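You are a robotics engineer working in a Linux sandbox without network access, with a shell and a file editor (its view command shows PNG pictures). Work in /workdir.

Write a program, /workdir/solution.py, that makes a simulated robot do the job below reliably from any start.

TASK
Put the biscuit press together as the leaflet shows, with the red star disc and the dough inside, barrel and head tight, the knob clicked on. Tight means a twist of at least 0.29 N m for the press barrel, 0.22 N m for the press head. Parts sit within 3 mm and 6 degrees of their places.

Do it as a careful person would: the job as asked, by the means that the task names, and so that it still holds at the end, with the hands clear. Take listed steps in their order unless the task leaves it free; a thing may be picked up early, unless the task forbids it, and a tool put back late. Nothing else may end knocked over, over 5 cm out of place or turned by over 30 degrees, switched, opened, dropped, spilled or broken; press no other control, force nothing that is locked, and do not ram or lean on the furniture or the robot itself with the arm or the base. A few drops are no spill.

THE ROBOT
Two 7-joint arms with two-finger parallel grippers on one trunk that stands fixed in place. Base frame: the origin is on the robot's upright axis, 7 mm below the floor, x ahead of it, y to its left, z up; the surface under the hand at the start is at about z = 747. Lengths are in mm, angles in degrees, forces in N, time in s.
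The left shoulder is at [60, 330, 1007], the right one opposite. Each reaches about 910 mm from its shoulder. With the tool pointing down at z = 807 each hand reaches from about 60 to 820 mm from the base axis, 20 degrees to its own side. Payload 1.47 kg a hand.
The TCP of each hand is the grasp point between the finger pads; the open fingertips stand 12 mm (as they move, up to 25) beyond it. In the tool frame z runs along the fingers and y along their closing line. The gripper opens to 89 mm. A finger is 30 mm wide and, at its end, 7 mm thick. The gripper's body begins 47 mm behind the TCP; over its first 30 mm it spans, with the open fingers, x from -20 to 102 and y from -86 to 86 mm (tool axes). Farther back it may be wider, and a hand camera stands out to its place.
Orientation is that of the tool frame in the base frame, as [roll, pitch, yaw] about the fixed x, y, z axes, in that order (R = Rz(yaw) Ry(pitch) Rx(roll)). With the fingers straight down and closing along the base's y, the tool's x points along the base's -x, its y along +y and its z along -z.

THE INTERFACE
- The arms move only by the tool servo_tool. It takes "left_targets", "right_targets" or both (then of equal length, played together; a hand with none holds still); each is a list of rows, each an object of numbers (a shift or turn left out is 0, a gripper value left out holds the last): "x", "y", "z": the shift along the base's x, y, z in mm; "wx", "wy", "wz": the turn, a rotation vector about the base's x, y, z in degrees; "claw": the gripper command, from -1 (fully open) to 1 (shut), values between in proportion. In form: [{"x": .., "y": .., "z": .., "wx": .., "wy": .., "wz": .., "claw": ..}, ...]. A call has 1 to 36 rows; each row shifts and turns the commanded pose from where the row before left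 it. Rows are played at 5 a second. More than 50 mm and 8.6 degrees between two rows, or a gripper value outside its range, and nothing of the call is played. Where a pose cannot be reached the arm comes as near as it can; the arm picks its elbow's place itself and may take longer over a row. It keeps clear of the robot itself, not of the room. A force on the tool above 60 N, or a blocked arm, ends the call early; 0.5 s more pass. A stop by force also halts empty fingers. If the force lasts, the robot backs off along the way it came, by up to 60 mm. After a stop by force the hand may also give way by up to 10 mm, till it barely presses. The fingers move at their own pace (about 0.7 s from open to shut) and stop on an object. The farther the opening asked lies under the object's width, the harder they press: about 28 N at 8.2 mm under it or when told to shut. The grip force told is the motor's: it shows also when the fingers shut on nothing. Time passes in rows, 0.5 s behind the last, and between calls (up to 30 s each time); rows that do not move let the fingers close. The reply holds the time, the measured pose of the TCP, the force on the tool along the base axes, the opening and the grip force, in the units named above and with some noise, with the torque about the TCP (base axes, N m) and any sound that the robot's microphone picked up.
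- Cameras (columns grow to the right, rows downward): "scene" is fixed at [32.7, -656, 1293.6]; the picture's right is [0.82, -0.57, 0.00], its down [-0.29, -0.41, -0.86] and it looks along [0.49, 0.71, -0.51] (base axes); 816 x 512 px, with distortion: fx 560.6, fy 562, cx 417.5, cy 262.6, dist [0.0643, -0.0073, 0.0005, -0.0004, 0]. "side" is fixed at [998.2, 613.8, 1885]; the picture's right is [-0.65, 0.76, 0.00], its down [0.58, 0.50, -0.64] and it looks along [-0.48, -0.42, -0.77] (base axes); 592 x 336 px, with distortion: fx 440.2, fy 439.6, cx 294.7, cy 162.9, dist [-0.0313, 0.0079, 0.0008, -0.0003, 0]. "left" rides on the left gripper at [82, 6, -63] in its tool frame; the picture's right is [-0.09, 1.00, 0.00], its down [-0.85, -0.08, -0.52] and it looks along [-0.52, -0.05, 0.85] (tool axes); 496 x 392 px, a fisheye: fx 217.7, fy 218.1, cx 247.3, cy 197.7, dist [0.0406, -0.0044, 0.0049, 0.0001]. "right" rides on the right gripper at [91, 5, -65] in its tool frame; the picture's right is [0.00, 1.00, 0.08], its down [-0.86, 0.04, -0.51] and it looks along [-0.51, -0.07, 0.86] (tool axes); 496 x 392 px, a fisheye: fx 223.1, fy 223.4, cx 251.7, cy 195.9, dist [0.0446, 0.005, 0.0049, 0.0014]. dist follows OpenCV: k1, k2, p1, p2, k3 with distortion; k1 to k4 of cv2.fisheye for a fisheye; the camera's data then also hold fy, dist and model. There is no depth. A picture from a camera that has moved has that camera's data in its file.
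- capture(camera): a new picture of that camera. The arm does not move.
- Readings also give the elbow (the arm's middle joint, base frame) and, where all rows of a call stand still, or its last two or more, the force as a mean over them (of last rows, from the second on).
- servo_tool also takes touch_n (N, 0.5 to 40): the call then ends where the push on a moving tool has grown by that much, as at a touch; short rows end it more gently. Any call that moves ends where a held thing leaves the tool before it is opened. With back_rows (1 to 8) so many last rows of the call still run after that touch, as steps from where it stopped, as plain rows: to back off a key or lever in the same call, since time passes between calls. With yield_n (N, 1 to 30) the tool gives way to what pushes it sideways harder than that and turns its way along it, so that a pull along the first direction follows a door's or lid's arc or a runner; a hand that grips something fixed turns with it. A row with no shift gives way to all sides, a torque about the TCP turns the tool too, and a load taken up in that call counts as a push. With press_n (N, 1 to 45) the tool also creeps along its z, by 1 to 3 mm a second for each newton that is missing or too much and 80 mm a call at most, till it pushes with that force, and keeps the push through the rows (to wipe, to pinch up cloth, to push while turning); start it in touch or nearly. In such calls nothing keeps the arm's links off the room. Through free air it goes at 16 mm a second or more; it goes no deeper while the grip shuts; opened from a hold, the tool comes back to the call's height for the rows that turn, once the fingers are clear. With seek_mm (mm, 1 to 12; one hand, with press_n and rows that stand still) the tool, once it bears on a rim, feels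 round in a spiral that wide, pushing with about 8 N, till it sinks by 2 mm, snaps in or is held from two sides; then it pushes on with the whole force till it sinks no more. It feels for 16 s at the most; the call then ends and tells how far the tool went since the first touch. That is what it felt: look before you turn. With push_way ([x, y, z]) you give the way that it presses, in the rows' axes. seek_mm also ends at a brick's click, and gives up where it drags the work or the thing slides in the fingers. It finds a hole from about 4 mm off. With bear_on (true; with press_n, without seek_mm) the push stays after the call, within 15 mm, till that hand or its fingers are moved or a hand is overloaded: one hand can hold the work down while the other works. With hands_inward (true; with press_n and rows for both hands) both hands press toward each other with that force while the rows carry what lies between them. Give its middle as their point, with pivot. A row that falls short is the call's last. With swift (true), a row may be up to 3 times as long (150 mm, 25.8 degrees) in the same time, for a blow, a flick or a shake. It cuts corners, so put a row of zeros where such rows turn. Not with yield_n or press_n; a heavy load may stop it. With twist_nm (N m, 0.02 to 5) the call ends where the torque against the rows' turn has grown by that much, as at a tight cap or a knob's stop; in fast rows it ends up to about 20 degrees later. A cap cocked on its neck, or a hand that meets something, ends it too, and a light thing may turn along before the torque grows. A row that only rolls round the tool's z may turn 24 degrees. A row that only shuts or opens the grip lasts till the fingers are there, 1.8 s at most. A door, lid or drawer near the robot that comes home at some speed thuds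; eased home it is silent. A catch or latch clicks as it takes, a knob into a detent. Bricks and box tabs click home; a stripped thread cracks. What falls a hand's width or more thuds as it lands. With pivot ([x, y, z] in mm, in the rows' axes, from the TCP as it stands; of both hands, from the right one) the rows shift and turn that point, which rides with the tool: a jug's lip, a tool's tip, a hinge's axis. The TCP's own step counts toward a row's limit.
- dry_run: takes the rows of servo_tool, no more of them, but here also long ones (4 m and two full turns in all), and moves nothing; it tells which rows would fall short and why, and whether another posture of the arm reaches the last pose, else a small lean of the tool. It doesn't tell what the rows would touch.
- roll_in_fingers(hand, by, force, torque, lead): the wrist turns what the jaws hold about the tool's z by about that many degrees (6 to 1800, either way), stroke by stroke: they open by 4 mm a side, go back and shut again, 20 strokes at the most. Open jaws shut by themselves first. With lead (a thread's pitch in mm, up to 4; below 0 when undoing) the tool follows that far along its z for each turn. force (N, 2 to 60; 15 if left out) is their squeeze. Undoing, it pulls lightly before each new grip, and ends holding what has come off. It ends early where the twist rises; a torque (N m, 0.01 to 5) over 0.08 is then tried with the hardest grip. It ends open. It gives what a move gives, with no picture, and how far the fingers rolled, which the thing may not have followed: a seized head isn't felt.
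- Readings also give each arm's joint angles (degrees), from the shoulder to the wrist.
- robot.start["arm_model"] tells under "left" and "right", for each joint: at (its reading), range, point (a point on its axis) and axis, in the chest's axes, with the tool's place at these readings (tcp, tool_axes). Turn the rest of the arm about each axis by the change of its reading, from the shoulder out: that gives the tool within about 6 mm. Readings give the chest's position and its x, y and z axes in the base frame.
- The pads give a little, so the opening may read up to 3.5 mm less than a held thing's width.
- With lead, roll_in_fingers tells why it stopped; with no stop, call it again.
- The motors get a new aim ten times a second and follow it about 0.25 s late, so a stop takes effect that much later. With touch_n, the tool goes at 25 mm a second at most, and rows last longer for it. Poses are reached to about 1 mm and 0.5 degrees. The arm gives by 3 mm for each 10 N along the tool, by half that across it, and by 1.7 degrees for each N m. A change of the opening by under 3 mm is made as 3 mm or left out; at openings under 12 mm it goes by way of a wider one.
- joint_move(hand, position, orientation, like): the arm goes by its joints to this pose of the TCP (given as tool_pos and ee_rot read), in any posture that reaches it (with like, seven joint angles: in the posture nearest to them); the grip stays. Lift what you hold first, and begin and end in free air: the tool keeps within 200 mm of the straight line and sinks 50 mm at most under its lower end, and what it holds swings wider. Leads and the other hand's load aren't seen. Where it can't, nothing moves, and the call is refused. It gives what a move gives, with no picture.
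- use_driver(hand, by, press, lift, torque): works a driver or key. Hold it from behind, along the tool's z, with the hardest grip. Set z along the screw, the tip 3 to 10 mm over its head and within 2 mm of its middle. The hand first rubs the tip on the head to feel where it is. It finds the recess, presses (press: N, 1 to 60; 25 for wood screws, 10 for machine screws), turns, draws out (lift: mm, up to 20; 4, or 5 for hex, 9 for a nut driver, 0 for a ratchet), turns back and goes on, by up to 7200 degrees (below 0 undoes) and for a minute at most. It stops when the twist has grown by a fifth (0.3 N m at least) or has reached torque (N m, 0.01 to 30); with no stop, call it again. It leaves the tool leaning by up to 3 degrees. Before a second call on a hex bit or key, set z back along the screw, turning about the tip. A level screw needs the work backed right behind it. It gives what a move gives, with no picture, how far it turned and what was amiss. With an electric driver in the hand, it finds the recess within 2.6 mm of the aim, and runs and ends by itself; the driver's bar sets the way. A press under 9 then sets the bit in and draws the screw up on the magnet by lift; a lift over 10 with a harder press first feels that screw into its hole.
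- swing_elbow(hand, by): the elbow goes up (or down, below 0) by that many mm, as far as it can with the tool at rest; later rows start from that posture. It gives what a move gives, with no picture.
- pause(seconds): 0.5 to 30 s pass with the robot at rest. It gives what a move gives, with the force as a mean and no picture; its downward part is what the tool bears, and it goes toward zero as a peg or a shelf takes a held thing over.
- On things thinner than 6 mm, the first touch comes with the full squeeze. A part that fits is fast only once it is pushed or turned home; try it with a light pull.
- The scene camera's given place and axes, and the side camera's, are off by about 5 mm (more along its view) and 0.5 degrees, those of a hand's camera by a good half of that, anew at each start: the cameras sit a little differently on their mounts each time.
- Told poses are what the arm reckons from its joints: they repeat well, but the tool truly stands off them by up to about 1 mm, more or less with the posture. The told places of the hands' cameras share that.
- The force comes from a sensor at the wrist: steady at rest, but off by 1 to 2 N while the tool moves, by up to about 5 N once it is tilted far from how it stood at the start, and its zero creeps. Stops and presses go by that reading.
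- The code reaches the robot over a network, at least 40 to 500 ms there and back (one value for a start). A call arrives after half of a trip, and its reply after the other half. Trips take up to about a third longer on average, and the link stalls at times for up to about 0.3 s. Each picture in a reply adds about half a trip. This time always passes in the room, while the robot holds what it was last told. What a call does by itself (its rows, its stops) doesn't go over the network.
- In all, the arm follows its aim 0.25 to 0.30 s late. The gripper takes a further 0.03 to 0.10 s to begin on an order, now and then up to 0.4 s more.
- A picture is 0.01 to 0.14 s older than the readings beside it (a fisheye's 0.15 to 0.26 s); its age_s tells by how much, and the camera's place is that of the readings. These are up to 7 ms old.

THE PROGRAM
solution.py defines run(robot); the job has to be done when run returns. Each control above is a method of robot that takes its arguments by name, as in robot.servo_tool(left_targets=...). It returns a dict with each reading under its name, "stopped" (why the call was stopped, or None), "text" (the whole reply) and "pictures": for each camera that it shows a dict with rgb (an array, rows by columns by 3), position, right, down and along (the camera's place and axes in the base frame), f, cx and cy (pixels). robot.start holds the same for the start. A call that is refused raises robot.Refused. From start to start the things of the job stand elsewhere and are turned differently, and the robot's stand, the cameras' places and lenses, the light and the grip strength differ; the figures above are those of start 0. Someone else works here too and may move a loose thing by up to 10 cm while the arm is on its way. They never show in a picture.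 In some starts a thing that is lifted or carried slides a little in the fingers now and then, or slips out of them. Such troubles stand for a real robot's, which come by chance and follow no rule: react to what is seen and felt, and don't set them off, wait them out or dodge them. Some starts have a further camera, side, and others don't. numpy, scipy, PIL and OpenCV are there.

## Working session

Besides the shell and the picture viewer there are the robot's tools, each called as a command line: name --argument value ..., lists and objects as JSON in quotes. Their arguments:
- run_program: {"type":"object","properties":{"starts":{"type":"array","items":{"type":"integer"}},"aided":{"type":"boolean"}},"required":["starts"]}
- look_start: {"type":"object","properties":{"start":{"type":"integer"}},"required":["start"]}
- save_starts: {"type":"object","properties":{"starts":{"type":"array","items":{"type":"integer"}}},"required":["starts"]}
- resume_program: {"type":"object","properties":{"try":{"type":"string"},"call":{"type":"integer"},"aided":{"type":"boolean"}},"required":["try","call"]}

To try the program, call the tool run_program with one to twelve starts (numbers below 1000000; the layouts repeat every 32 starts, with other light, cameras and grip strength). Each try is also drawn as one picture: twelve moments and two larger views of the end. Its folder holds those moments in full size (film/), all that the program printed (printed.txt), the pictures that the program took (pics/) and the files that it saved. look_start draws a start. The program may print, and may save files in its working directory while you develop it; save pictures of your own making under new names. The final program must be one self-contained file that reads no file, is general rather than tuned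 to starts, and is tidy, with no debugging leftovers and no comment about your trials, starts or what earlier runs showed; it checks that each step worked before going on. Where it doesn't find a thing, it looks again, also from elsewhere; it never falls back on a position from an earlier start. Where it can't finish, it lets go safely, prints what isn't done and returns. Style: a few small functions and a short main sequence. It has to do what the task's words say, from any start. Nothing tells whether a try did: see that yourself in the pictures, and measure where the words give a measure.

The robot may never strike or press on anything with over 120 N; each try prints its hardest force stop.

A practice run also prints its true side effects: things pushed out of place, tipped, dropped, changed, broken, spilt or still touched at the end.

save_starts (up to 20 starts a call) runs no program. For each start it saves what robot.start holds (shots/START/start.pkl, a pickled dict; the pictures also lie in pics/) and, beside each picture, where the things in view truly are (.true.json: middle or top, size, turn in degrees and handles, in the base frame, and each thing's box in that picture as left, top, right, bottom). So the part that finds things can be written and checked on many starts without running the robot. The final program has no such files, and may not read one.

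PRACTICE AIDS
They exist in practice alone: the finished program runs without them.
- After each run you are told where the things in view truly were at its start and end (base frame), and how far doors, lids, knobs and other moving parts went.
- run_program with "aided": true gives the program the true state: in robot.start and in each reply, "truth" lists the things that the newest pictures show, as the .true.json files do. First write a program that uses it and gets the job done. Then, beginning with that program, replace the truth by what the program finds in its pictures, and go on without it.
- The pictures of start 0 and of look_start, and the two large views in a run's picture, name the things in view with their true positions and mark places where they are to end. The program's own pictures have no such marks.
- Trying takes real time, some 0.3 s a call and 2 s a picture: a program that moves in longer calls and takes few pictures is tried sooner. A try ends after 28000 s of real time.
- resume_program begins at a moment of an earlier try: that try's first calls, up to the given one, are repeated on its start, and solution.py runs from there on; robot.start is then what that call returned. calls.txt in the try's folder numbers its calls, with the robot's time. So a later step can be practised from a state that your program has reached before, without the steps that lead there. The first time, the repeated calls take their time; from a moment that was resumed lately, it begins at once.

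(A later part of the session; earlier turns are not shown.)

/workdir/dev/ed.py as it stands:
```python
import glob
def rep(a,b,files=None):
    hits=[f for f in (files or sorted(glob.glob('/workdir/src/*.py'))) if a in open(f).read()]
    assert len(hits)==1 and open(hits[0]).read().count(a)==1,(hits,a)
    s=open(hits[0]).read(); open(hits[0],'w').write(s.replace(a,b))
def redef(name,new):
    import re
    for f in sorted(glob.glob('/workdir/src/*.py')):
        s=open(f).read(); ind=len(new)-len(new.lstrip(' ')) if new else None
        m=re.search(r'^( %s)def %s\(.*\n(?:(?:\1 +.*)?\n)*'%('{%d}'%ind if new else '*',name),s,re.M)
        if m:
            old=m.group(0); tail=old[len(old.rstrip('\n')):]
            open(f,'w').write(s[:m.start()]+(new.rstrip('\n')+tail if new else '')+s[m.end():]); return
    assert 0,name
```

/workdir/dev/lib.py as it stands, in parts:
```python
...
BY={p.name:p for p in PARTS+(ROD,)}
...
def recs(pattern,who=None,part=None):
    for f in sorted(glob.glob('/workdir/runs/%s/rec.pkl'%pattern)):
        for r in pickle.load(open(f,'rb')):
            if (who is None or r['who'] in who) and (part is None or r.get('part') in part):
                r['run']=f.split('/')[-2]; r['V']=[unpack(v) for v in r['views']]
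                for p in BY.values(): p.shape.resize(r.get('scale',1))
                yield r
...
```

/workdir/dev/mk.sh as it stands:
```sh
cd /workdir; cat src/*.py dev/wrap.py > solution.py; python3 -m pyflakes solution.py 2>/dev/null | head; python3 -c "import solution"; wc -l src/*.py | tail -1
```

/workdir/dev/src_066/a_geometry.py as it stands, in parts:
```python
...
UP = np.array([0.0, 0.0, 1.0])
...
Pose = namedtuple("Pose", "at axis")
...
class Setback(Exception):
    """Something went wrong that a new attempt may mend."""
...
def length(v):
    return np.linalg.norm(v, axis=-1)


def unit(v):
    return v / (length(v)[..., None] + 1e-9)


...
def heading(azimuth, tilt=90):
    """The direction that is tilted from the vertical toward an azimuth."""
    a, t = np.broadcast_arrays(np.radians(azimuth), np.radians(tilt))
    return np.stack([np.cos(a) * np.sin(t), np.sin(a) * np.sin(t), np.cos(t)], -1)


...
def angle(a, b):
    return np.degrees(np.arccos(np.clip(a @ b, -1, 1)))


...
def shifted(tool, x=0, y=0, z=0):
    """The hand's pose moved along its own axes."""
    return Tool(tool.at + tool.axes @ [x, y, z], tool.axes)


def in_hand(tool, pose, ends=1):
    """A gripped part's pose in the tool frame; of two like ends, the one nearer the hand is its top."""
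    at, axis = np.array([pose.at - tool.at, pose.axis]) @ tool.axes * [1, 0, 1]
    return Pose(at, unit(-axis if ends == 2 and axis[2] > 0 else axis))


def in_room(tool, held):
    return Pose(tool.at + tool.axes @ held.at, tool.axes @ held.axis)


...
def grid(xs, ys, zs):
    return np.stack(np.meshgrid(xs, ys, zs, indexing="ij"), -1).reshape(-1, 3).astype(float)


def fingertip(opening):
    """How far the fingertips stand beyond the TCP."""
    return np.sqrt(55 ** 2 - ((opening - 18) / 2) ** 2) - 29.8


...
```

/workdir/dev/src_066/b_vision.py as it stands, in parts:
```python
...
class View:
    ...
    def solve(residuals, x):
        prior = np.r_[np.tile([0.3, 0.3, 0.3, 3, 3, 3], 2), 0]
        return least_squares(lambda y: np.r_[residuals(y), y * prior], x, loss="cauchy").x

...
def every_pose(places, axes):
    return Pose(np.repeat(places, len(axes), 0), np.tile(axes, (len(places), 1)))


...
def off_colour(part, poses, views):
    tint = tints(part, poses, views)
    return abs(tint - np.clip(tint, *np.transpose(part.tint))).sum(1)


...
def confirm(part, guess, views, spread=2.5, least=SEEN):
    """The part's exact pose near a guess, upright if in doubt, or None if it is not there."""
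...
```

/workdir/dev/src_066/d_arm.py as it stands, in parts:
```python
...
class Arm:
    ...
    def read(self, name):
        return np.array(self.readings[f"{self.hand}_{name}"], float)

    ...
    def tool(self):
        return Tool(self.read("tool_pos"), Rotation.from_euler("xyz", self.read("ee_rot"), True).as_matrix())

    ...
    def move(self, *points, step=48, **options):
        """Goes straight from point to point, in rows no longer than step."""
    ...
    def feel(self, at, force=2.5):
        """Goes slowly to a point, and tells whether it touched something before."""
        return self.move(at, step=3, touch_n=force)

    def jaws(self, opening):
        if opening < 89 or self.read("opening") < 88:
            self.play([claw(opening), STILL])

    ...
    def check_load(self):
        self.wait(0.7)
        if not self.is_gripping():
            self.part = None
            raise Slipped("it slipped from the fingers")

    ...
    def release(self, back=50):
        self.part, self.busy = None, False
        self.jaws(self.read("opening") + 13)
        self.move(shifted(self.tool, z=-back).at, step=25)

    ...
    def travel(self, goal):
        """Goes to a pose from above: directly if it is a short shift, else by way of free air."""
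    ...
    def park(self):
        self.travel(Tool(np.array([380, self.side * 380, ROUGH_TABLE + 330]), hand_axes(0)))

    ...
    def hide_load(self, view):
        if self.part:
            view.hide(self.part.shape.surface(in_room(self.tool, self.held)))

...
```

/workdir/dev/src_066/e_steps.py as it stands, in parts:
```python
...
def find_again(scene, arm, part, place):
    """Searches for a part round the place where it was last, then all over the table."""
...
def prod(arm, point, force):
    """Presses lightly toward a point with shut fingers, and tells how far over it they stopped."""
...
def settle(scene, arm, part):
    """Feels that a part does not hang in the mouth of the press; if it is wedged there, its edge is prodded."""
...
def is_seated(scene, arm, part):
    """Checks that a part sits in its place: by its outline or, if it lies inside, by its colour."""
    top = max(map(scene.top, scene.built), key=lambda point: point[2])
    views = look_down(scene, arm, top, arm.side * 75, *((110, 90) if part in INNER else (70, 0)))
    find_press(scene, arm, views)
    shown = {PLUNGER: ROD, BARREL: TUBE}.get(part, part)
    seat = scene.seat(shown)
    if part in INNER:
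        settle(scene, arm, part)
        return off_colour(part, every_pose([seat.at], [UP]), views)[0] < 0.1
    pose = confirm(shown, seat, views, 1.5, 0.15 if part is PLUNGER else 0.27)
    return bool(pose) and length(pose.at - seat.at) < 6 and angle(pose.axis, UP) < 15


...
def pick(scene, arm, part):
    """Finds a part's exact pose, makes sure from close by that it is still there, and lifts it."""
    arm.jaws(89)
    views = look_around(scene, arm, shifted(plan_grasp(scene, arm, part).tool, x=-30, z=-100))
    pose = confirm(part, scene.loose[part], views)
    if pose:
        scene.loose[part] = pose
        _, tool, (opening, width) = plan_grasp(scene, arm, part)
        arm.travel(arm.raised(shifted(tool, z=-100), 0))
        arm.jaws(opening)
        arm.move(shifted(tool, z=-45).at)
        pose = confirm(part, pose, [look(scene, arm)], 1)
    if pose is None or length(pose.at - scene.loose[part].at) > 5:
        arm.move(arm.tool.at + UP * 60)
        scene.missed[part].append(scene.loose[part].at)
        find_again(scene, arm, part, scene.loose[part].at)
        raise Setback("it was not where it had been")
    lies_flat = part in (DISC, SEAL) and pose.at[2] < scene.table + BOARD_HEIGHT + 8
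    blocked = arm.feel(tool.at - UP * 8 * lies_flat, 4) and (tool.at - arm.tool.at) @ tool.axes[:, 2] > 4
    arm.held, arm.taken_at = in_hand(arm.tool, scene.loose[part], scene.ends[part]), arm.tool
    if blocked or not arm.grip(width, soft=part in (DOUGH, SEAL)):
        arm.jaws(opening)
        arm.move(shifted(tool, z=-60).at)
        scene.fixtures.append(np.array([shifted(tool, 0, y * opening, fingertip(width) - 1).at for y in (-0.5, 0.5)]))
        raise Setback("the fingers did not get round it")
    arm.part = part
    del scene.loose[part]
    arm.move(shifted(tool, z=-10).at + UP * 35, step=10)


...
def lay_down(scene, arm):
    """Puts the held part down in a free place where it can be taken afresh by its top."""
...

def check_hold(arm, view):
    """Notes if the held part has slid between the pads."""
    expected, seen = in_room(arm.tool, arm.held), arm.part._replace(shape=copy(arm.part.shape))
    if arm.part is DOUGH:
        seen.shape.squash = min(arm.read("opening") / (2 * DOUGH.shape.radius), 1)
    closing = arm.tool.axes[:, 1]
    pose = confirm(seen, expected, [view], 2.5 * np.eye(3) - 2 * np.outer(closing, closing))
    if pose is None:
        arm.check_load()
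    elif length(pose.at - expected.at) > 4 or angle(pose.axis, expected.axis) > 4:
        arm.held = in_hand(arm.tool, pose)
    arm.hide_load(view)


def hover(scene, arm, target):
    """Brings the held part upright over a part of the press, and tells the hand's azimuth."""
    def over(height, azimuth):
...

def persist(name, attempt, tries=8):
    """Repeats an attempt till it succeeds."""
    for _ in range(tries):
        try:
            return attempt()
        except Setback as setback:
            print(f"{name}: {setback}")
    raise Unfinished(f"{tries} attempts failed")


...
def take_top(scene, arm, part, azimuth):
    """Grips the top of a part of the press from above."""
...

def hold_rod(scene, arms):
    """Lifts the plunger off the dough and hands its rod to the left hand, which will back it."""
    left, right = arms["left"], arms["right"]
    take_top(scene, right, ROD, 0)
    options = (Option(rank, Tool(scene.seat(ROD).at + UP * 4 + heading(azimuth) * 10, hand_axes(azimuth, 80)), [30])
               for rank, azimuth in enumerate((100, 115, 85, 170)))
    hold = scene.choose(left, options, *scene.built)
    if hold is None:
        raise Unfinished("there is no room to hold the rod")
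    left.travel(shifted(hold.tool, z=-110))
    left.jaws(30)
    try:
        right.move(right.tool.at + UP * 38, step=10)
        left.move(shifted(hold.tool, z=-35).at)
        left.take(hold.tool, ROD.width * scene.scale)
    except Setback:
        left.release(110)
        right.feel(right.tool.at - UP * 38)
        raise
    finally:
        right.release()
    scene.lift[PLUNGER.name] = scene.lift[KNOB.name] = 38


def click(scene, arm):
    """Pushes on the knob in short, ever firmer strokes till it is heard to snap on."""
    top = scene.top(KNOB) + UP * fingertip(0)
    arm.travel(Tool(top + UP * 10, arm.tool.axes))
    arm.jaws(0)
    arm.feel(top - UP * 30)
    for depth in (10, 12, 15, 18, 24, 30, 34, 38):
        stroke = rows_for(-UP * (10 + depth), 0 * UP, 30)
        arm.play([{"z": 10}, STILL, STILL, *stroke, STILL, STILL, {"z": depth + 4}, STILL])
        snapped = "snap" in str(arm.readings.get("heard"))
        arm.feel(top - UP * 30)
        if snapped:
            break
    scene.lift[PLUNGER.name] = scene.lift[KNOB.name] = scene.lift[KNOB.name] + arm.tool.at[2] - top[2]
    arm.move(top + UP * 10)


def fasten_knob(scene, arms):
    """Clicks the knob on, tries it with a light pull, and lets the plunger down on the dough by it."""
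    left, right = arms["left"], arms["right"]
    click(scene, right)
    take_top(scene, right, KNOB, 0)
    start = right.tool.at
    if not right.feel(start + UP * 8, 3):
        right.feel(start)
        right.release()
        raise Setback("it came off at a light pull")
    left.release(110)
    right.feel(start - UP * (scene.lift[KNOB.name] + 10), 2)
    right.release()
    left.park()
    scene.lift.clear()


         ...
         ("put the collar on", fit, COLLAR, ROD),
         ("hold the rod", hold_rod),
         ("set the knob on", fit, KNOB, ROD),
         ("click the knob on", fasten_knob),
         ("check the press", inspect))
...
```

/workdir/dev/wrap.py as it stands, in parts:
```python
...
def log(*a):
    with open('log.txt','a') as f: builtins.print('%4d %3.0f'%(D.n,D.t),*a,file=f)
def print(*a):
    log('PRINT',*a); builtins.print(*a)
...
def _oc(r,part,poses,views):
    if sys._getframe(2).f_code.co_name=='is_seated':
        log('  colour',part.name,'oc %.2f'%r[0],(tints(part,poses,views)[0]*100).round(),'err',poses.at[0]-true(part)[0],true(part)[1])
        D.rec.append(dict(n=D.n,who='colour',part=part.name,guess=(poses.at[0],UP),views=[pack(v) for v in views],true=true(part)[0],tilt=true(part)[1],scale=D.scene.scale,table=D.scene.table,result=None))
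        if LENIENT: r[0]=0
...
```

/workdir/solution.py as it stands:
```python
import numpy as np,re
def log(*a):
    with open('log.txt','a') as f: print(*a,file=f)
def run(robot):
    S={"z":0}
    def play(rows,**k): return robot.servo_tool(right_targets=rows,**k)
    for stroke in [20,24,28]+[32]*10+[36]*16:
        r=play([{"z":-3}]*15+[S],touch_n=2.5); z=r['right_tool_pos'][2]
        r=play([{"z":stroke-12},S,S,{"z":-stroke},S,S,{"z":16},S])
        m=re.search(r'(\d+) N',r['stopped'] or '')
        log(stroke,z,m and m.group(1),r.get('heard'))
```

```bash
cd /workdir/dev && cat > t17.py <<'E'
from lib import *
import collections
E=collections.defaultdict(list)
for r in recs('0[456][1-7]_*',['check_hold']):
    if r['result'] is None or np.isnan(r['true'][0]) or r['run'][:3]=='043': continue
    v=r['V'][0]; A=v.tool.axes; e=Pose(*r['guess']); p=Pose(*r['result']); T=r['true']
    if length(T-e.at)>20: continue
    level=unit(np.cross(A[:,1],UP)); ang=angle(p.axis,e.axis)
    old=p.at if length(p.at-e.at)>4 or ang>4 else e.at
    sight=unit(p.at-v.eye); out=[old]
    for hp,k in((3,200),(5,200),(5,300),(8,300)):
        likely,doubt=np.diag([hp,hp,25]),0.5*np.eye(3)+np.outer(sight,sight)*min(k/BY[r['part']].shape.height,7)**2
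        out.append(e.at+likely@np.linalg.solve(likely+doubt,p.at-e.at))
    d=p.at-e.at
    out.append(e.at+d-0.7*sight*(d@sight))
    out.append(p.at if length(np.cross(d,sight))>2.7 else e.at)
    E[r['part']].append([[(x-T)@level,(x-T)[2]] for x in out])
for k,v in E.items():
    v=np.array(v); print('%-6s'%k[:6],'H',np.sqrt((v[...,0]**2).mean(0)),abs(v[...,0]).max(0),'V',abs(v[...,1]).max(0))
E
python3 t17.py
```

```text
star d H [0.6 0.5 0.6 0.6 0.6 0.8 0.7] [1.5 1.3 1.5 1.5 1.9 2.9 2.4] V [5.  1.9 2.1 2.1 2.3 3.  5. ]
sealin H [1.2 0.7 0.7 0.7 0.7 0.8 0.6] [2.9 1.8 1.9 1.9 2.  2.4 1.6] V [3.5 2.3 2.3 2.3 2.4 2.4 3.2]
barrel H [1.2 1.2 1.1 1.2 1.2 1.2 1.2] [4.  3.3 3.1 3.4 3.2 3.2 3. ] V [5.6 5.1 5.1 4.6 4.6 2.7 5.6]
dough  H [2.1 1.  1.2 1.  1.1 1.3 0.8] [8.7 2.9 3.4 2.8 3.  3.7 2.6] V [4.5 1.9 1.8 1.9 2.2 3.3 3.3]
plunge H [0.7 0.7 0.7 0.7 0.7 0.7 0.7] [1.9 1.9 1.9 1.9 1.9 2.  1.9] V [4.1 2.3 2.3 2.3 2.5 3.1 5.5]
head   H [1.1 0.8 0.8 0.8 0.9 1.1 0.8] [5.5 2.9 3.2 3.2 3.6 4.5 2.5] V [4.9 2.5 2.8 2.8 3.1 3.9 4.9]
collar H [0.7 0.6 0.6 0.6 0.6 0.7 0.7] [1.9 1.8 1.7 1.7 1.6 2.3 1.9] V [1.6 1.5 1.5 1.5 1.6 1.6 1.6]
knob   H [1.  0.7 0.7 0.7 0.7 0.8 0.7] [4.  1.9 1.9 1.9 2.1 2.4 2.3] V [2.7 2.2 2.2 2.2 2.2 2.2 2.3]
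```

```bash
cd /workdir/dev && cat > p16.py <<'E'
from ed import *
redef('check_hold','''def check_hold(arm, view):
    """Notes how the held part has slid between the pads: it mostly goes up or down, and its distance is hard to see."""
    expected, seen = in_room(arm.tool, arm.held), arm.part._replace(shape=copy(arm.part.shape))
    if arm.part is DOUGH:
        seen.shape.squash = min(arm.read("opening") / (2 * DOUGH.shape.radius), 1)
    closing = arm.tool.axes[:, 1]
    pose = confirm(seen, expected, [view], 2.5 * np.eye(3) - 2 * np.outer(closing, closing))
    if pose is None:
        arm.check_load()
    else:
        likely, blurred = np.diag([4, 4, 25]), unit(pose.at - view.eye) * min(250 / seen.shape.height, 7)
        slide = likely @ np.linalg.solve(likely + np.outer(blurred, blurred) + np.eye(3) / 2, pose.at - expected.at)
        axis = pose.axis if angle(pose.axis, expected.axis) > 4 else expected.axis
        arm.held = in_hand(arm.tool, Pose(expected.at + slide, axis))
    arm.hide_load(view)
''')
redef('settle','''def lies_inside(scene, arm, part, views):
    """Tells by colour and touch whether a part lies down in the press; if it hangs in the mouth, it is prodded."""
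    def shows(places):
        return off_colour(part, every_pose(places, [UP]), views).min() < 0.1

    is_down, steps = shows([scene.seat(part).at]), range(-9, 10, 3)
    if part is DOUGH:
        if prod(arm, scene.top(BARREL) - UP * 12, 2.5) > 4:
            raise Setback("it hung in the barrel's mouth")
    elif (not is_down and shows(scene.top(FOOT) + grid(steps, steps, (-6, 0)))) or prod(arm, scene.top(DISC), 4) > 4:
        for way in heading(np.arange(0, 360, 60) + RANDOM.uniform(0, 60)):
            prod(arm, scene.top(DISC) + way * 21, 6)
        raise Setback("it lay askew")
    return is_down
''')
rep('''    shown = {PLUNGER: ROD, BARREL: TUBE}.get(part, part)
    seat = scene.seat(shown)
    if part in INNER:
        settle(scene, arm, part)
        return off_colour(part, every_pose([seat.at], [UP]), views)[0] < 0.1
''','''    if part in INNER:
        return lies_inside(scene, arm, part, views)
    shown = {PLUNGER: ROD, BARREL: TUBE}.get(part, part)
    seat = scene.seat(shown)
''')
rep('''"""Checks that a part sits in its place: by its outline or, if it lies inside, by its colour."""''','''"""Checks that a part sits in its place in the press."""''')
rep('''    pose = confirm(part, scene.loose[part], views)
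    if pose:''','''    pose = confirm(part, scene.loose[part], views, least=SEEN + 0.05)
    if pose:''')
rep('''        arm.jaws(opening)
        arm.move(shifted(tool, z=-60).at)
        scene.fixtures.append(np.array([shifted(tool, 0, y * opening, fingertip(width) - 1).at for y in (-0.5, 0.5)]))
''','''        hindered = arm.read("opening") > width
        arm.jaws(opening)
        arm.move(shifted(tool, z=-60).at)
        if hindered:
            scene.fixtures.append(np.array([shifted(tool, 0, y * opening, fingertip(width) - 1).at for y in (-0.5, 0.5)]))
        else:
            find_again(scene, arm, part, pose.at)
''')
rep('def persist(name, attempt, tries=8):','def persist(name, attempt, tries=14):')
redef('click','''def click(scene, arm):
    """Pushes on the knob in short, ever brisker strokes till it snaps on or the rod has slid through the other hand."""
    top = scene.top(KNOB) + UP * fingertip(0)
    arm.travel(Tool(top + UP * 10, arm.tool.axes))
    arm.jaws(0)
    arm.feel(top - UP * 30)
    for stroke in [20, 22, 25, 29, 33, 37] + [40] * 6:
        arm.play([{"z": stroke - 12}, STILL, STILL, {"z": -stroke}, STILL, STILL, {"z": 16}, STILL])
        snapped = "snap" in str(arm.readings.get("heard"))
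        arm.feel(top - UP * 30)
        if snapped or top[2] - arm.tool.at[2] > 20:
            break
    scene.lift[PLUNGER.name] = scene.lift[KNOB.name] = scene.lift[KNOB.name] + arm.tool.at[2] - top[2]
    arm.move(top + UP * 10)
''')
redef('fasten_knob','''def take_knob_off(scene, left, right):
    """Lays the loose knob aside and lets go of the rod, so that it can be held afresh."""
    right.part, scene.loose[KNOB] = KNOB, scene.seat(scene.built.pop())
    scene.lift.clear()
    left.release(110)
    left.park()
    right.move(right.tool.at + UP * 30, step=10)
    lay_down(scene, right)


def fasten_knob(scene, arms):
    """Clicks the knob on, tries it with a light pull, and lets the plunger down on the dough by it."""
    left, right = arms["left"], arms["right"]
    if not left.busy:
        persist("hold the rod", lambda: hold_rod(scene, left, right))
    if KNOB not in scene.built:
        persist("set the knob on", lambda: fit(scene, arms, KNOB, ROD))
    click(scene, right)
    persist("grip the knob", lambda: take_top(scene, right, KNOB, 0))
    start, right.held = right.tool.at, in_hand(right.tool, scene.seat(KNOB))
    if not right.feel(start + UP * 8, 3):
        right.busy = False
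        take_knob_off(scene, left, right)
        raise Setback("it came off at a light pull")
    left.release(110)
    right.feel(start - UP * (scene.lift[KNOB.name] + 10), 2)
    right.release()
    left.park()
    scene.lift.clear()
''')
rep('''def hold_rod(scene, arms):
    """Lifts the plunger off the dough and hands its rod to the left hand, which will back it."""
    left, right = arms["left"], arms["right"]
''','''def hold_rod(scene, left, right):
    """Lifts the plunger off the dough and hands its rod to the left hand, which will back it."""
''')
rep('''         ("hold the rod", hold_rod),
         ("set the knob on", fit, KNOB, ROD),
''','')
rep('''        right.busy = False
        take_knob_off''','''        take_knob_off''')
rep('''    right.part, scene.loose[KNOB] = KNOB, scene.seat(scene.built.pop())
''','''    right.part, right.busy = KNOB, False
    scene.loose[KNOB] = scene.seat(scene.built.pop())
''')
E
python3 p16.py; cd ..
cp dev/wrap.py dev/wrap0.py; cat > dev/force.py <<'E'

_click=click
def click(scene,arm):
    global click
    click=_click; log('SKIPPED CLICK')
E
sh dev/mk.sh; cat dev/force.py >> solution.py; sed -i "s/f_code.co_name=='is_seated'/f_code.co_name=='shows' and len(poses.at)==1/" dev/wrap.py solution.py
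```

```text
 1461 total
```

run_program --starts '[123,127,125,128]' --aided true

```text
start 123: the program ran to its end; ended at 1520 s after 875 calls; force stops 0; side effects: none; picture: runs/068_start123/film.png
truly, at the start (base frame, mm): press foot ring middle [488.0, -50.0, 759.0], turned 119.0 degrees; star disc middle [466.0, 276.0, 776.0], turned -111.0 degrees; sealing ring middle [523.0, 203.0, 774.0], turned 79.0 degrees; dough log middle [646.0, 238.0, 786.0], turned 100.0 degrees; plunger middle [485.0, -286.0, 795.0], turned 47.0 degrees; stop collar middle [329.0, -331.0, 753.0], turned -42.0 degrees; press barrel middle [650.0, 110.0, 777.0], turned 18.0 degrees; press head middle [500.0, -533.0, 769.0], turned -127.0 degrees; plunger knob middle [330.0, -269.0, 759.0], turned 156.0 degrees; diamond disc middle [442.0, 226.0, 776.0], turned -112.0 degrees; plunger stand middle [467.0, -464.0, 758.0], turned -103.0 degrees; disc stand middle [543.0, 248.0, 760.0], turned -112.0 degrees; biscuit press leaflet middle [799.0, -260.0, 879.0], turned -104.0 degrees; flower disc middle [485.0, 334.0, 776.0], turned -112.0 degrees
truly, at the end (base frame, mm): press foot ring middle [488.0, -57.0, 759.0], turned 122.0 degrees; star disc middle [489.0, -57.0, 758.0], turned -111.0 degrees; sealing ring middle [489.0, -56.0, 762.0], turned 79.0 degrees; dough log middle [489.0, -56.0, 785.0], turned 103.0 degrees; plunger middle [489.0, -57.0, 860.0], turned 44.0 degrees; stop collar middle [488.0, -57.0, 874.0], turned -80.0 degrees; press barrel middle [488.0, -57.0, 812.0], turned 166.0 degrees; press head middle [488.0, -57.0, 858.0], turned -23.0 degrees; plunger knob middle [489.0, -57.0, 912.0], turned -6.0 degrees; flower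 disc middle [485.0, 334.0, 776.0], turned -112.0 degrees; diamond disc middle [442.0, 226.0, 776.0], turned -112.0 degrees; plunger stand middle [467.0, -464.0, 758.0], turned -103.0 degrees; disc stand middle [543.0, 248.0, 760.0], turned -112.0 degrees
set the barrel on: its other end has to go down
The barrel took a twist of 0.49 N m.
put the dough in: it was not where it had been
The head took a twist of 0.37 N m.
click the knob on: it came off at a light pull
the knob: it slipped from the fingers
set the knob on: it was not in its place
The press is put together.

start 127: the program ran to its end; ended at 1510 s after 814 calls; force stops 0; side effects: none; picture: runs/068_start127/film.png
truly, at the start (base frame, mm): press foot ring middle [417.0, 287.0, 757.0], turned 9.0 degrees; star disc middle [280.0, 460.0, 775.0], turned 102.0 degrees; sealing ring middle [356.0, 413.0, 773.0], turned 70.0 degrees; dough log middle [338.0, 496.0, 786.0], turned -80.0 degrees; plunger middle [453.0, -124.0, 810.0], turned -175.0 degrees; stop collar middle [302.0, -271.0, 767.0], turned -179.0 degrees; press barrel middle [541.0, 472.0, 774.0], turned -59.0 degrees; press head middle [546.0, -293.0, 764.0], turned 167.0 degrees; plunger knob middle [346.0, -45.0, 758.0], turned -85.0 degrees; biscuit press leaflet middle [702.0, 37.0, 877.0], turned -84.0 degrees; diamond disc middle [278.0, 404.0, 775.0], turned -91.0 degrees; disc stand middle [367.0, 459.0, 759.0], turned -91.0 degrees; plunger stand middle [430.0, -211.0, 756.0], turned -90.0 degrees; flower disc middle [281.0, 516.0, 775.0], turned -91.0 degrees
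truly, at the end (base frame, mm): press foot ring middle [424.0, -10.0, 757.0], turned 38.0 degrees; star disc middle [424.0, -10.0, 757.0], turned 115.0 degrees; sealing ring middle [424.0, -10.0, 760.0], turned 61.0 degrees; dough log middle [424.0, -12.0, 784.0], turned -73.0 degrees; plunger middle [424.0, -10.0, 861.0], turned 177.0 degrees; stop collar middle [424.0, -10.0, 875.0], turned 134.0 degrees; press barrel middle [424.0, -10.0, 812.0], turned 66.0 degrees; press head middle [424.0, -10.0, 859.0], turned 144.0 degrees; plunger knob middle [424.0, -10.0, 915.0], turned -129.0 degrees; diamond disc middle [278.0, 404.0, 775.0], turned -91.0 degrees; disc stand middle [367.0, 459.0, 759.0], turned -91.0 degrees; flower disc middle [281.0, 516.0, 775.0], turned -91.0 degrees; plunger stand middle [430.0, -211.0, 756.0], turned -90.0 degrees
stand the foot ring up: it was not in its place
The barrel took a twist of 0.48 N m.
The head took a twist of 0.43 N m.
click the knob on: it came off at a light pull
The press is put together.

start 125: the program ran to its end; ended at 1412 s after 802 calls; force stops 0; side effects: none; picture: runs/068_start125/film.png
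truly, at the start (base frame, mm): press foot ring middle [444.0, -143.0, 753.0], turned -59.0 degrees; star disc middle [360.0, 225.0, 770.0], turned 89.0 degrees; sealing ring middle [442.0, 158.0, 769.0], turned 61.0 degrees; dough log middle [436.0, 294.0, 782.0], turned -20.0 degrees; plunger middle [563.0, -218.0, 807.0], turned 107.0 degrees; stop collar middle [633.0, -352.0, 763.0], turned 93.0 degrees; press barrel middle [503.0, 129.0, 778.0], turned 35.0 degrees; press head middle [526.0, -328.0, 764.0], turned 49.0 degrees; plunger knob middle [462.0, -250.0, 769.0], turned -80.0 degrees; diamond disc middle [355.0, 162.0, 770.0], turned -99.0 degrees; disc stand middle [451.0, 207.0, 754.0], turned -99.0 degrees; flower disc middle [374.0, 281.0, 770.0], turned -99.0 degrees; plunger stand middle [521.0, -302.0, 752.0], turned -88.0 degrees; biscuit press leaflet middle [771.0, 36.0, 872.0], turned -81.0 degrees
truly, at the end (base frame, mm): press foot ring middle [429.0, -13.0, 753.0], turned -67.0 degrees; star disc middle [428.0, -14.0, 753.0], turned 83.0 degrees; sealing ring middle [429.0, -14.0, 756.0], turned 96.0 degrees; dough log middle [429.0, -14.0, 781.0], turned -32.0 degrees; plunger middle [429.0, -14.0, 859.0], turned 111.0 degrees; stop collar middle [429.0, -13.0, 874.0], turned 49.0 degrees; press barrel middle [429.0, -13.0, 809.0], turned -54.0 degrees; press head middle [429.0, -13.0, 858.0], turned -77.0 degrees; plunger knob middle [429.0, -14.0, 915.0], turned -171.0 degrees; flower disc middle [374.0, 281.0, 770.0], turned -99.0 degrees; plunger stand middle [521.0, -302.0, 752.0], turned -88.0 degrees; diamond disc middle [355.0, 162.0, 770.0], turned -99.0 degrees; disc stand middle [451.0, 207.0, 754.0], turned -99.0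 degrees
The barrel took a twist of 0.44 N m.
The head took a twist of 0.37 N m.
click the knob on: it came off at a light pull
The press is put together.

start 128: the program ran to its end; ended at 1258 s after 787 calls; force stops 0; side effects: none; picture: runs/068_start128/film.png
truly, at the start (base frame, mm): press foot ring middle [552.0, 163.0, 760.0], turned 147.0 degrees; star disc middle [404.0, 450.0, 777.0], turned 91.0 degrees; sealing ring middle [473.0, 385.0, 776.0], turned 90.0 degrees; dough log middle [296.0, 336.0, 764.0], turned 128.0 degrees; plunger middle [422.0, -217.0, 813.0], turned 36.0 degrees; stop collar middle [537.0, -320.0, 770.0], turned -61.0 degrees; press barrel middle [586.0, 223.0, 769.0], turned -75.0 degrees; press head middle [454.0, -103.0, 755.0], turned -13.0 degrees; plunger knob middle [362.0, -323.0, 761.0], turned 165.0 degrees; diamond disc middle [391.0, 392.0, 777.0], turned -105.0 degrees; disc stand middle [492.0, 427.0, 761.0], turned -105.0 degrees; plunger stand middle [436.0, -228.0, 759.0], turned -106.0 degrees; flower disc middle [423.0, 508.0, 777.0], turned -105.0 degrees; biscuit press leaflet middle [753.0, -5.0, 879.0], turned -91.0 degrees
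truly, at the end (base frame, mm): press foot ring middle [424.0, -4.0, 760.0], turned 121.0 degrees; star disc middle [423.0, -5.0, 760.0], turned 78.0 degrees; sealing ring middle [424.0, -5.0, 763.0], turned 72.0 degrees; dough log middle [424.0, -5.0, 788.0], turned 36.0 degrees; plunger middle [424.0, -4.0, 865.0], turned 34.0 degrees; stop collar middle [425.0, -5.0, 880.0], turned -107.0 degrees; press barrel middle [424.0, -4.0, 816.0], turned -131.0 degrees; press head middle [424.0, -4.0, 864.0], turned -52.0 degrees; plunger knob middle [424.0, -4.0, 920.0], turned 91.0 degrees; diamond disc middle [391.0, 392.0, 777.0], turned -105.0 degrees; flower disc middle [423.0, 508.0, 777.0], turned -105.0 degrees; disc stand middle [492.0, 427.0, 761.0], turned -105.0 degrees; plunger stand middle [436.0, -228.0, 759.0], turned -106.0 degrees
The barrel took a twist of 0.45 N m.
The head took a twist of 0.34 N m.
click the knob on: it came off at a light pull
The press is put together.
```

```bash
cd /workdir && cat > dev/taps.sh <<'E'
for r in /workdir/runs/$1*; do echo ${r##*/} $(awk '/see is_seated knob/{p=1} /take_top/{p=0} p' $r/log.txt 2>/dev/null | grep -E "feel|snap" | sed 's/.*snap.*/SNAP/; s/.*short \[.* \([-0-9.]\+\) *\]/\1/' | tr '\n' ' '); done
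E
sh dev/taps.sh 068; sh dev/mk.sh; cp -r src dev/src_069
```

```text
068_start123 31.1 30.8 30.3 29.5 SNAP 27.5
068_start125 29. 28.2 27.8 27. SNAP 25.3
068_start127 32.4 SNAP 31.4
068_start128 29.7 SNAP 27.3
 1461 total
```

run_program --starts '[131,132,133,134,135,137,138,139]'

```text
start 131: the program ran to its end; ended at 1231 s after 748 calls; force stops 0; side effects: none; picture: runs/069_start131/film.png
truly, at the start (base frame, mm): press foot ring middle [677.0, 10.0, 747.0], turned 2.0 degrees; star disc middle [517.0, 354.0, 764.0], turned -124.0 degrees; sealing ring middle [571.0, 278.0, 763.0], turned -111.0 degrees; dough log middle [572.0, 372.0, 775.0], turned 15.0 degrees; plunger middle [791.0, -187.0, 746.0], turned 69.0 degrees; stop collar middle [433.0, -298.0, 741.0], turned -68.0 degrees; press barrel middle [719.0, 429.0, 756.0], turned -41.0 degrees; press head middle [578.0, -294.0, 742.0], turned -42.0 degrees; plunger knob middle [512.0, -170.0, 762.0], turned -100.0 degrees; diamond disc middle [491.0, 299.0, 764.0], turned -111.0 degrees; disc stand middle [594.0, 322.0, 749.0], turned -111.0 degrees; plunger stand middle [576.0, -158.0, 746.0], turned -91.0 degrees; flower disc middle [534.0, 409.0, 764.0], turned -111.0 degrees
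truly, at the end (base frame, mm): press foot ring middle [529.0, -22.0, 747.0], turned -52.0 degrees; star disc middle [528.0, -22.0, 747.0], turned -98.0 degrees; dough log middle [529.0, -23.0, 773.0], turned 10.0 degrees; plunger middle [529.0, -22.0, 848.0], turned -108.0 degrees; stop collar middle [529.0, -22.0, 862.0], turned -75.0 degrees; press barrel middle [529.0, -22.0, 800.0], turned 131.0 degrees; press head middle [529.0, -22.0, 846.0], turned 15.0 degrees; plunger knob middle [529.0, -22.0, 900.0], turned -99.0 degrees; diamond disc middle [491.0, 299.0, 764.0], turned -111.0 degrees; flower disc middle [534.0, 409.0, 764.0], turned -111.0 degrees; disc stand middle [594.0, 322.0, 749.0], turned -111.0 degrees; plunger stand middle [576.0, -158.0, 746.0], turned -91.0 degrees
set the barrel on: its other end has to go down
The barrel took a twist of 0.55 N m.
put the plunger in: it was laid down to be taken by its top
The head took a twist of 0.50 N m.
The press is put together.

start 132: the program ran to its end; ended at 281 s after 123 calls; force stops 0; side effects: none; picture: runs/069_start132/film.png
truly, at the start (base frame, mm): press foot ring middle [463.0, 168.0, 759.0], turned -94.0 degrees; star disc middle [318.0, 374.0, 776.0], turned 64.0 degrees; sealing ring middle [406.0, 326.0, 774.0], turned -100.0 degrees; dough log middle [572.0, 278.0, 773.0], turned -72.0 degrees; plunger middle [545.0, -180.0, 813.0], turned -115.0 degrees; stop collar middle [547.0, -67.0, 754.0], turned 37.0 degrees; press barrel middle [361.0, 505.0, 777.0], turned 144.0 degrees; press head middle [329.0, -276.0, 766.0], turned 28.0 degrees; plunger knob middle [482.0, -161.0, 776.0], turned -92.0 degrees; diamond disc middle [323.0, 316.0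, 776.0], turned -88.0 degrees; flower disc middle [318.0, 430.0, 776.0], turned -88.0 degrees; disc stand middle [405.0, 377.0, 760.0], turned -88.0 degrees; plunger stand middle [469.0, -217.0, 759.0], turned -89.0 degrees; biscuit press leaflet middle [748.0, 47.0, 879.0], turned -92.0 degrees
truly, at the end (base frame, mm): press foot ring middle [438.0, -2.0, 759.0], turned -94.0 degrees; star disc middle [325.0, 397.0, 771.0], turned 53.0 degrees; sealing ring middle [406.0, 326.0, 774.0], turned -100.0 degrees; dough log middle [572.0, 278.0, 773.0], turned -72.0 degrees; plunger middle [545.0, -180.0, 813.0], turned -115.0 degrees; stop collar middle [547.0, -67.0, 754.0], turned 37.0 degrees; press barrel middle [361.0, 505.0, 777.0], turned 143.0 degrees; press head middle [329.0, -276.0, 766.0], turned 28.0 degrees; plunger knob middle [482.0, -161.0, 776.0], turned -92.0 degrees; flower disc middle [318.0, 430.0, 776.0], turned -88.0 degrees; diamond disc middle [323.0, 316.0, 776.0], turned -88.0 degrees; disc stand middle [405.0, 377.0, 760.0], turned -88.0 degrees; plunger stand middle [469.0, -217.0, 759.0], turned -89.0 degrees
Stopped, as there is no free place for the star disc. Not done: put the star disc in, put the sealing ring in, set the barrel on, screw the barrel tight, put the dough in, put the plunger in, set the head on, screw the head tight, put the collar on, click the knob on, check the press.

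start 133: the program ran to its end; ended at 2408 s after 1375 calls; force stops 1, the hardest at 60 N; side effects: press knob on the floor; picture: runs/069_start133/film.png
truly, at the start (base frame, mm): press foot ring middle [402.0, 42.0, 754.0], turned -135.0 degrees; star disc middle [455.0, 481.0, 772.0], turned 71.0 degrees; sealing ring middle [521.0, 412.0, 770.0], turned 69.0 degrees; dough log middle [547.0, 532.0, 784.0], turned 130.0 degrees; plunger middle [596.0, -117.0, 793.0], turned 41.0 degrees; stop collar middle [400.0, -269.0, 764.0], turned 106.0 degrees; press barrel middle [574.0, 252.0, 764.0], turned -169.0 degrees; press head middle [338.0, -314.0, 765.0], turned 17.0 degrees; plunger knob middle [492.0, -282.0, 771.0], turned -88.0 degrees; plunger stand middle [457.0, -237.0, 753.0], turned -79.0 degrees; diamond disc middle [435.0, 428.0, 772.0], turned -109.0 degrees; disc stand middle [537.0, 454.0, 755.0], turned -109.0 degrees; flower disc middle [472.0, 537.0, 772.0], turned -109.0 degrees; biscuit press leaflet middle [790.0, 27.0, 873.0], turned -93.0 degrees
truly, at the end (base frame, mm): press foot ring middle [405.0, 30.0, 754.0], turned -127.0 degrees; star disc middle [405.0, 29.0, 754.0], turned 75.0 degrees; sealing ring middle [405.0, 29.0, 757.0], turned 71.0 degrees; dough log middle [405.0, 28.0, 782.0], turned 144.0 degrees; plunger middle [405.0, 31.0, 862.0], turned 44.0 degrees; stop collar middle [405.0, 31.0, 877.0], turned 35.0 degrees; press barrel middle [405.0, 30.0, 811.0], turned -48.0 degrees; press head middle [405.0, 30.0, 860.0], turned -88.0 degrees; plunger knob middle [-166.0, -2293.0, 20.0], turned -161.0 degrees; diamond disc middle [435.0, 428.0, 772.0], turned -109.0 degrees; flower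 disc middle [472.0, 537.0, 772.0], turned -109.0 degrees; plunger stand middle [455.0, -234.0, 753.0], turned -78.0 degrees; disc stand middle [537.0, 454.0, 755.0], turned -109.0 degrees
The barrel took a twist of 0.57 N m.
The head took a twist of 0.39 N m.
set the knob on: it was not in its place
set the knob on: it was not where it had been
set the knob on: the fingers did not get round it
set the knob on: there was no room to take it
set the knob on: it was not where it had been
set the knob on: it was not where it had been
set the knob on: it was not where it had been
set the knob on: it was not where it had been
set the knob on: it was not where it had been
set the knob on: there was no room to take it
set the knob on: it was not where it had been
set the knob on: there was no room to take it
set the knob on: it was not where it had been
set the knob on: it was not where it had been
Stopped, as 14 attempts failed. Not done: click the knob on, check the press.

start 134: the program ran to its end; ended at 1274 s after 716 calls; force stops 0; side effects: none; picture: runs/069_start134/film.png
truly, at the start (base frame, mm): press foot ring middle [487.0, 99.0, 745.0], turned -173.0 degrees; star disc middle [392.0, 395.0, 762.0], turned 87.0 degrees; sealing ring middle [484.0, 346.0, 761.0], turned 74.0 degrees; dough log middle [397.0, 253.0, 757.0], turned 68.0 degrees; plunger middle [384.0, -336.0, 781.0], turned -152.0 degrees; stop collar middle [276.0, -188.0, 739.0], turned -143.0 degrees; press barrel middle [518.0, 439.0, 769.0], turned -133.0 degrees; press head middle [535.0, -229.0, 755.0], turned 147.0 degrees; plunger knob middle [580.0, -113.0, 745.0], turned 9.0 degrees; plunger stand middle [443.0, -210.0, 744.0], turned -103.0 degrees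; diamond disc middle [397.0, 339.0, 762.0], turned -90.0 degrees; flower disc middle [396.0, 451.0, 762.0], turned -90.0 degrees; disc stand middle [486.0, 396.0, 746.0], turned -90.0 degrees; biscuit press leaflet middle [735.0, 176.0, 864.0], turned -95.0 degrees
truly, at the end (base frame, mm): press foot ring middle [433.0, -10.0, 745.0], turned -170.0 degrees; star disc middle [434.0, -10.0, 744.0], turned 74.0 degrees; sealing ring middle [434.0, -11.0, 748.0], turned 75.0 degrees; dough log middle [434.0, -10.0, 771.0], turned 63.0 degrees; plunger middle [433.0, -10.0, 847.0], turned -154.0 degrees; stop collar middle [433.0, -11.0, 861.0], turned 170.0 degrees; press barrel middle [433.0, -10.0, 798.0], turned 29.0 degrees; press head middle [433.0, -10.0, 845.0], turned 113.0 degrees; plunger knob middle [433.0, -10.0, 900.0], turned 24.0 degrees; diamond disc middle [397.0, 339.0, 762.0], turned -90.0 degrees; flower disc middle [396.0, 451.0, 762.0], turned -90.0 degrees; disc stand middle [486.0, 396.0, 746.0], turned -90.0 degrees; plunger stand middle [443.0, -210.0, 744.0], turned -103.0 degrees
The barrel took a twist of 0.52 N m.
put the dough in: it was not where it had been
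The head took a twist of 0.38 N m.
The press is put together.

start 135: the program ran to its end; ended at 1028 s after 688 calls; force stops 0; side effects: none; picture: runs/069_start135/film.png
truly, at the start (base frame, mm): press foot ring middle [566.0, -28.0, 757.0], turned -1.0 degrees; star disc middle [405.0, 265.0, 775.0], turned -112.0 degrees; sealing ring middle [484.0, 212.0, 774.0], turned 97.0 degrees; dough log middle [527.0, 124.0, 770.0], turned 60.0 degrees; plunger middle [293.0, -232.0, 794.0], turned -93.0 degrees; stop collar middle [482.0, -250.0, 767.0], turned 78.0 degrees; press barrel middle [600.0, 371.0, 776.0], turned 35.0 degrees; press head middle [317.0, -431.0, 753.0], turned -119.0 degrees; plunger knob middle [538.0, -274.0, 773.0], turned -111.0 degrees; diamond disc middle [396.0, 210.0, 775.0], turned -94.0 degrees; flower disc middle [404.0, 323.0, 775.0], turned -94.0 degrees; disc stand middle [488.0, 261.0, 759.0], turned -94.0 degrees; plunger stand middle [449.0, -291.0, 756.0], turned -83.0 degrees
truly, at the end (base frame, mm): press foot ring middle [487.0, -28.0, 757.0], turned -15.0 degrees; star disc middle [487.0, -29.0, 757.0], turned -110.0 degrees; sealing ring middle [488.0, -28.0, 760.0], turned 76.0 degrees; dough log middle [487.0, -29.0, 784.0], turned 52.0 degrees; plunger middle [488.0, -28.0, 859.0], turned -95.0 degrees; stop collar middle [488.0, -28.0, 873.0], turned 62.0 degrees; press barrel middle [487.0, -28.0, 811.0], turned 165.0 degrees; press head middle [487.0, -28.0, 858.0], turned -5.0 degrees; plunger knob middle [488.0, -28.0, 912.0], turned -110.0 degrees; flower disc middle [404.0, 323.0, 775.0], turned -94.0 degrees; plunger stand middle [449.0, -291.0, 756.0], turned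 -83.0 degrees; diamond disc middle [396.0, 210.0, 775.0], turned -94.0 degrees; disc stand middle [488.0, 261.0, 759.0], turned -94.0 degrees
stand the foot ring up: it was not in its place
The barrel took a twist of 0.65 N m.
The head took a twist of 0.44 N m.
The press is put together.

start 137: the program ran to its end; ended at 1747 s after 985 calls; force stops 0; side effects: none; picture: runs/069_start137/film.png
truly, at the start (base frame, mm): press foot ring middle [587.0, 116.0, 745.0], turned 115.0 degrees; star disc middle [407.0, 443.0, 762.0], turned -72.0 degrees; sealing ring middle [503.0, 421.0, 761.0], turned -71.0 degrees; dough log middle [630.0, 336.0, 758.0], turned 58.0 degrees; plunger middle [502.0, -108.0, 797.0], turned -117.0 degrees; stop collar middle [667.0, -70.0, 739.0], turned -71.0 degrees; press barrel middle [408.0, 255.0, 754.0], turned -7.0 degrees; press head middle [452.0, -330.0, 740.0], turned 15.0 degrees; plunger knob middle [377.0, -147.0, 746.0], turned -173.0 degrees; plunger stand middle [572.0, -158.0, 744.0], turned -126.0 degrees; diamond disc middle [421.0, 387.0, 762.0], turned -74.0 degrees; flower disc middle [387.0, 499.0, 762.0], turned -74.0 degrees; disc stand middle [489.0, 468.0, 746.0], turned -74.0 degrees; biscuit press leaflet middle [812.0, 160.0, 865.0], turned -89.0 degrees
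truly, at the end (base frame, mm): press foot ring middle [468.0, 20.0, 745.0], turned 80.0 degrees; star disc middle [468.0, 19.0, 745.0], turned -92.0 degrees; sealing ring middle [468.0, 19.0, 748.0], turned -96.0 degrees; dough log middle [467.0, 20.0, 772.0], turned 65.0 degrees; plunger middle [467.0, 20.0, 848.0], turned -117.0 degrees; stop collar middle [467.0, 20.0, 863.0], turned -33.0 degrees; press barrel middle [468.0, 20.0, 799.0], turned 160.0 degrees; press head middle [468.0, 20.0, 847.0], turned -17.0 degrees; plunger knob middle [467.0, 20.0, 902.0], turned 161.0 degrees; diamond disc middle [421.0, 387.0, 762.0], turned -74.0 degrees; flower disc middle [387.0, 499.0, 762.0], turned -74.0 degrees; disc stand middle [489.0, 468.0, 746.0], turned -74.0 degrees; plunger stand middle [572.0, -158.0, 744.0], turned -126.0 degrees
stand the foot ring up: it was not where it had been
the barrel: it slipped from the fingers
set the barrel on: it was not in its place
the barrel: it slipped from the fingers
set the barrel on: it was not in its place
the barrel: it slipped from the fingers
set the barrel on: it was not in its place
set the barrel on: its other end has to go down
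the barrel: it slipped from the fingers
set the barrel on: it was not in its place
set the barrel on: it was laid down to be taken by its top
The barrel took a twist of 0.51 N m.
put the dough in: it shifted in the fingers
The head took a twist of 0.34 N m.
hold the rod: the hand met something on its way
The press is put together.

start 138: the program ran to its end; ended at 1566 s after 865 calls; force stops 0; side effects: none; picture: runs/069_start138/film.png
truly, at the start (base frame, mm): press foot ring middle [637.0, 92.0, 751.0], turned 151.0 degrees; star disc middle [512.0, 343.0, 768.0], turned 61.0 degrees; sealing ring middle [571.0, 270.0, 767.0], turned -111.0 degrees; dough log middle [471.0, 170.0, 764.0], turned -91.0 degrees; plunger middle [770.0, -184.0, 788.0], turned -122.0 degrees; stop collar middle [542.0, -413.0, 745.0], turned 167.0 degrees; press barrel middle [650.0, 226.0, 776.0], turned 91.0 degrees; press head middle [477.0, -249.0, 746.0], turned -171.0 degrees; plunger knob middle [771.0, -334.0, 767.0], turned 74.0 degrees; diamond disc middle [489.0, 289.0, 768.0], turned -108.0 degrees; flower disc middle [526.0, 401.0, 768.0], turned -108.0 degrees; disc stand middle [591.0, 318.0, 752.0], turned -108.0 degrees
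truly, at the end (base frame, mm): press foot ring middle [585.0, -10.0, 751.0], turned 147.0 degrees; star disc middle [586.0, -10.0, 751.0], turned 53.0 degrees; sealing ring middle [585.0, -10.0, 754.0], turned -128.0 degrees; dough log middle [586.0, -10.0, 778.0], turned -94.0 degrees; plunger middle [585.0, -10.0, 855.0], turned -76.0 degrees; stop collar middle [585.0, -10.0, 870.0], turned 166.0 degrees; press barrel middle [585.0, -10.0, 806.0], turned -158.0 degrees; press head middle [585.0, -10.0, 853.0], turned -65.0 degrees; plunger knob middle [585.0, -10.0, 909.0], turned 1.0 degrees; diamond disc middle [489.0, 289.0, 768.0], turned -108.0 degrees; flower disc middle [526.0, 401.0, 768.0], turned -108.0 degrees; disc stand middle [591.0, 318.0, 752.0], turned -108.0 degrees
look at the star disc: it lay askew
the sealing ring: it slipped from the fingers
put the sealing ring in: it was not in its place
the barrel: it slipped from the fingers
set the barrel on: it was not in its place
set the barrel on: its other end has to go down
The barrel took a twist of 0.47 N m.
The head took a twist of 0.34 N m.
The press is put together.

start 139: the program ran to its end; ended at 1045 s after 674 calls; force stops 0; side effects: none; picture: runs/069_start139/film.png
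truly, at the start (base frame, mm): press foot ring middle [342.0, -27.0, 746.0], turned 71.0 degrees; star disc middle [315.0, 400.0, 763.0], turned -99.0 degrees; sealing ring middle [397.0, 353.0, 761.0], turned 70.0 degrees; dough log middle [578.0, 268.0, 759.0], turned -55.0 degrees; plunger middle [382.0, -267.0, 798.0], turned 26.0 degrees; stop collar middle [467.0, -93.0, 740.0], turned -103.0 degrees; press barrel middle [390.0, 481.0, 770.0], turned -97.0 degrees; press head middle [440.0, -304.0, 756.0], turned -138.0 degrees; plunger knob middle [377.0, -174.0, 761.0], turned 112.0 degrees; plunger stand middle [478.0, -221.0, 745.0], turned -90.0 degrees; diamond disc middle [315.0, 341.0, 763.0], turned -87.0 degrees; disc stand middle [396.0, 405.0, 747.0], turned -87.0 degrees; flower disc middle [307.0, 460.0, 763.0], turned -87.0 degrees; biscuit press leaflet middle [748.0, 191.0, 865.0], turned -79.0 degrees
truly, at the end (base frame, mm): press foot ring middle [345.0, -37.0, 746.0], turned 75.0 degrees; star disc middle [345.0, -37.0, 745.0], turned -110.0 degrees; sealing ring middle [346.0, -38.0, 748.0], turned 56.0 degrees; dough log middle [345.0, -38.0, 773.0], turned -45.0 degrees; plunger middle [345.0, -37.0, 850.0], turned 25.0 degrees; stop collar middle [346.0, -37.0, 865.0], turned -88.0 degrees; press barrel middle [345.0, -37.0, 801.0], turned 63.0 degrees; press head middle [345.0, -37.0, 849.0], turned -103.0 degrees; plunger knob middle [345.0, -37.0, 905.0], turned 112.0 degrees; diamond disc middle [315.0, 341.0, 763.0], turned -87.0 degrees; flower disc middle [307.0, 460.0, 763.0], turned -87.0 degrees; disc stand middle [396.0, 405.0, 747.0], turned -87.0 degrees; plunger stand middle [478.0, -221.0, 745.0], turned -90.0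 degrees
set the barrel on: it was not where it had been
The barrel took a twist of 0.53 N m.
The head took a twist of 0.47 N m.
The press is put together.
```

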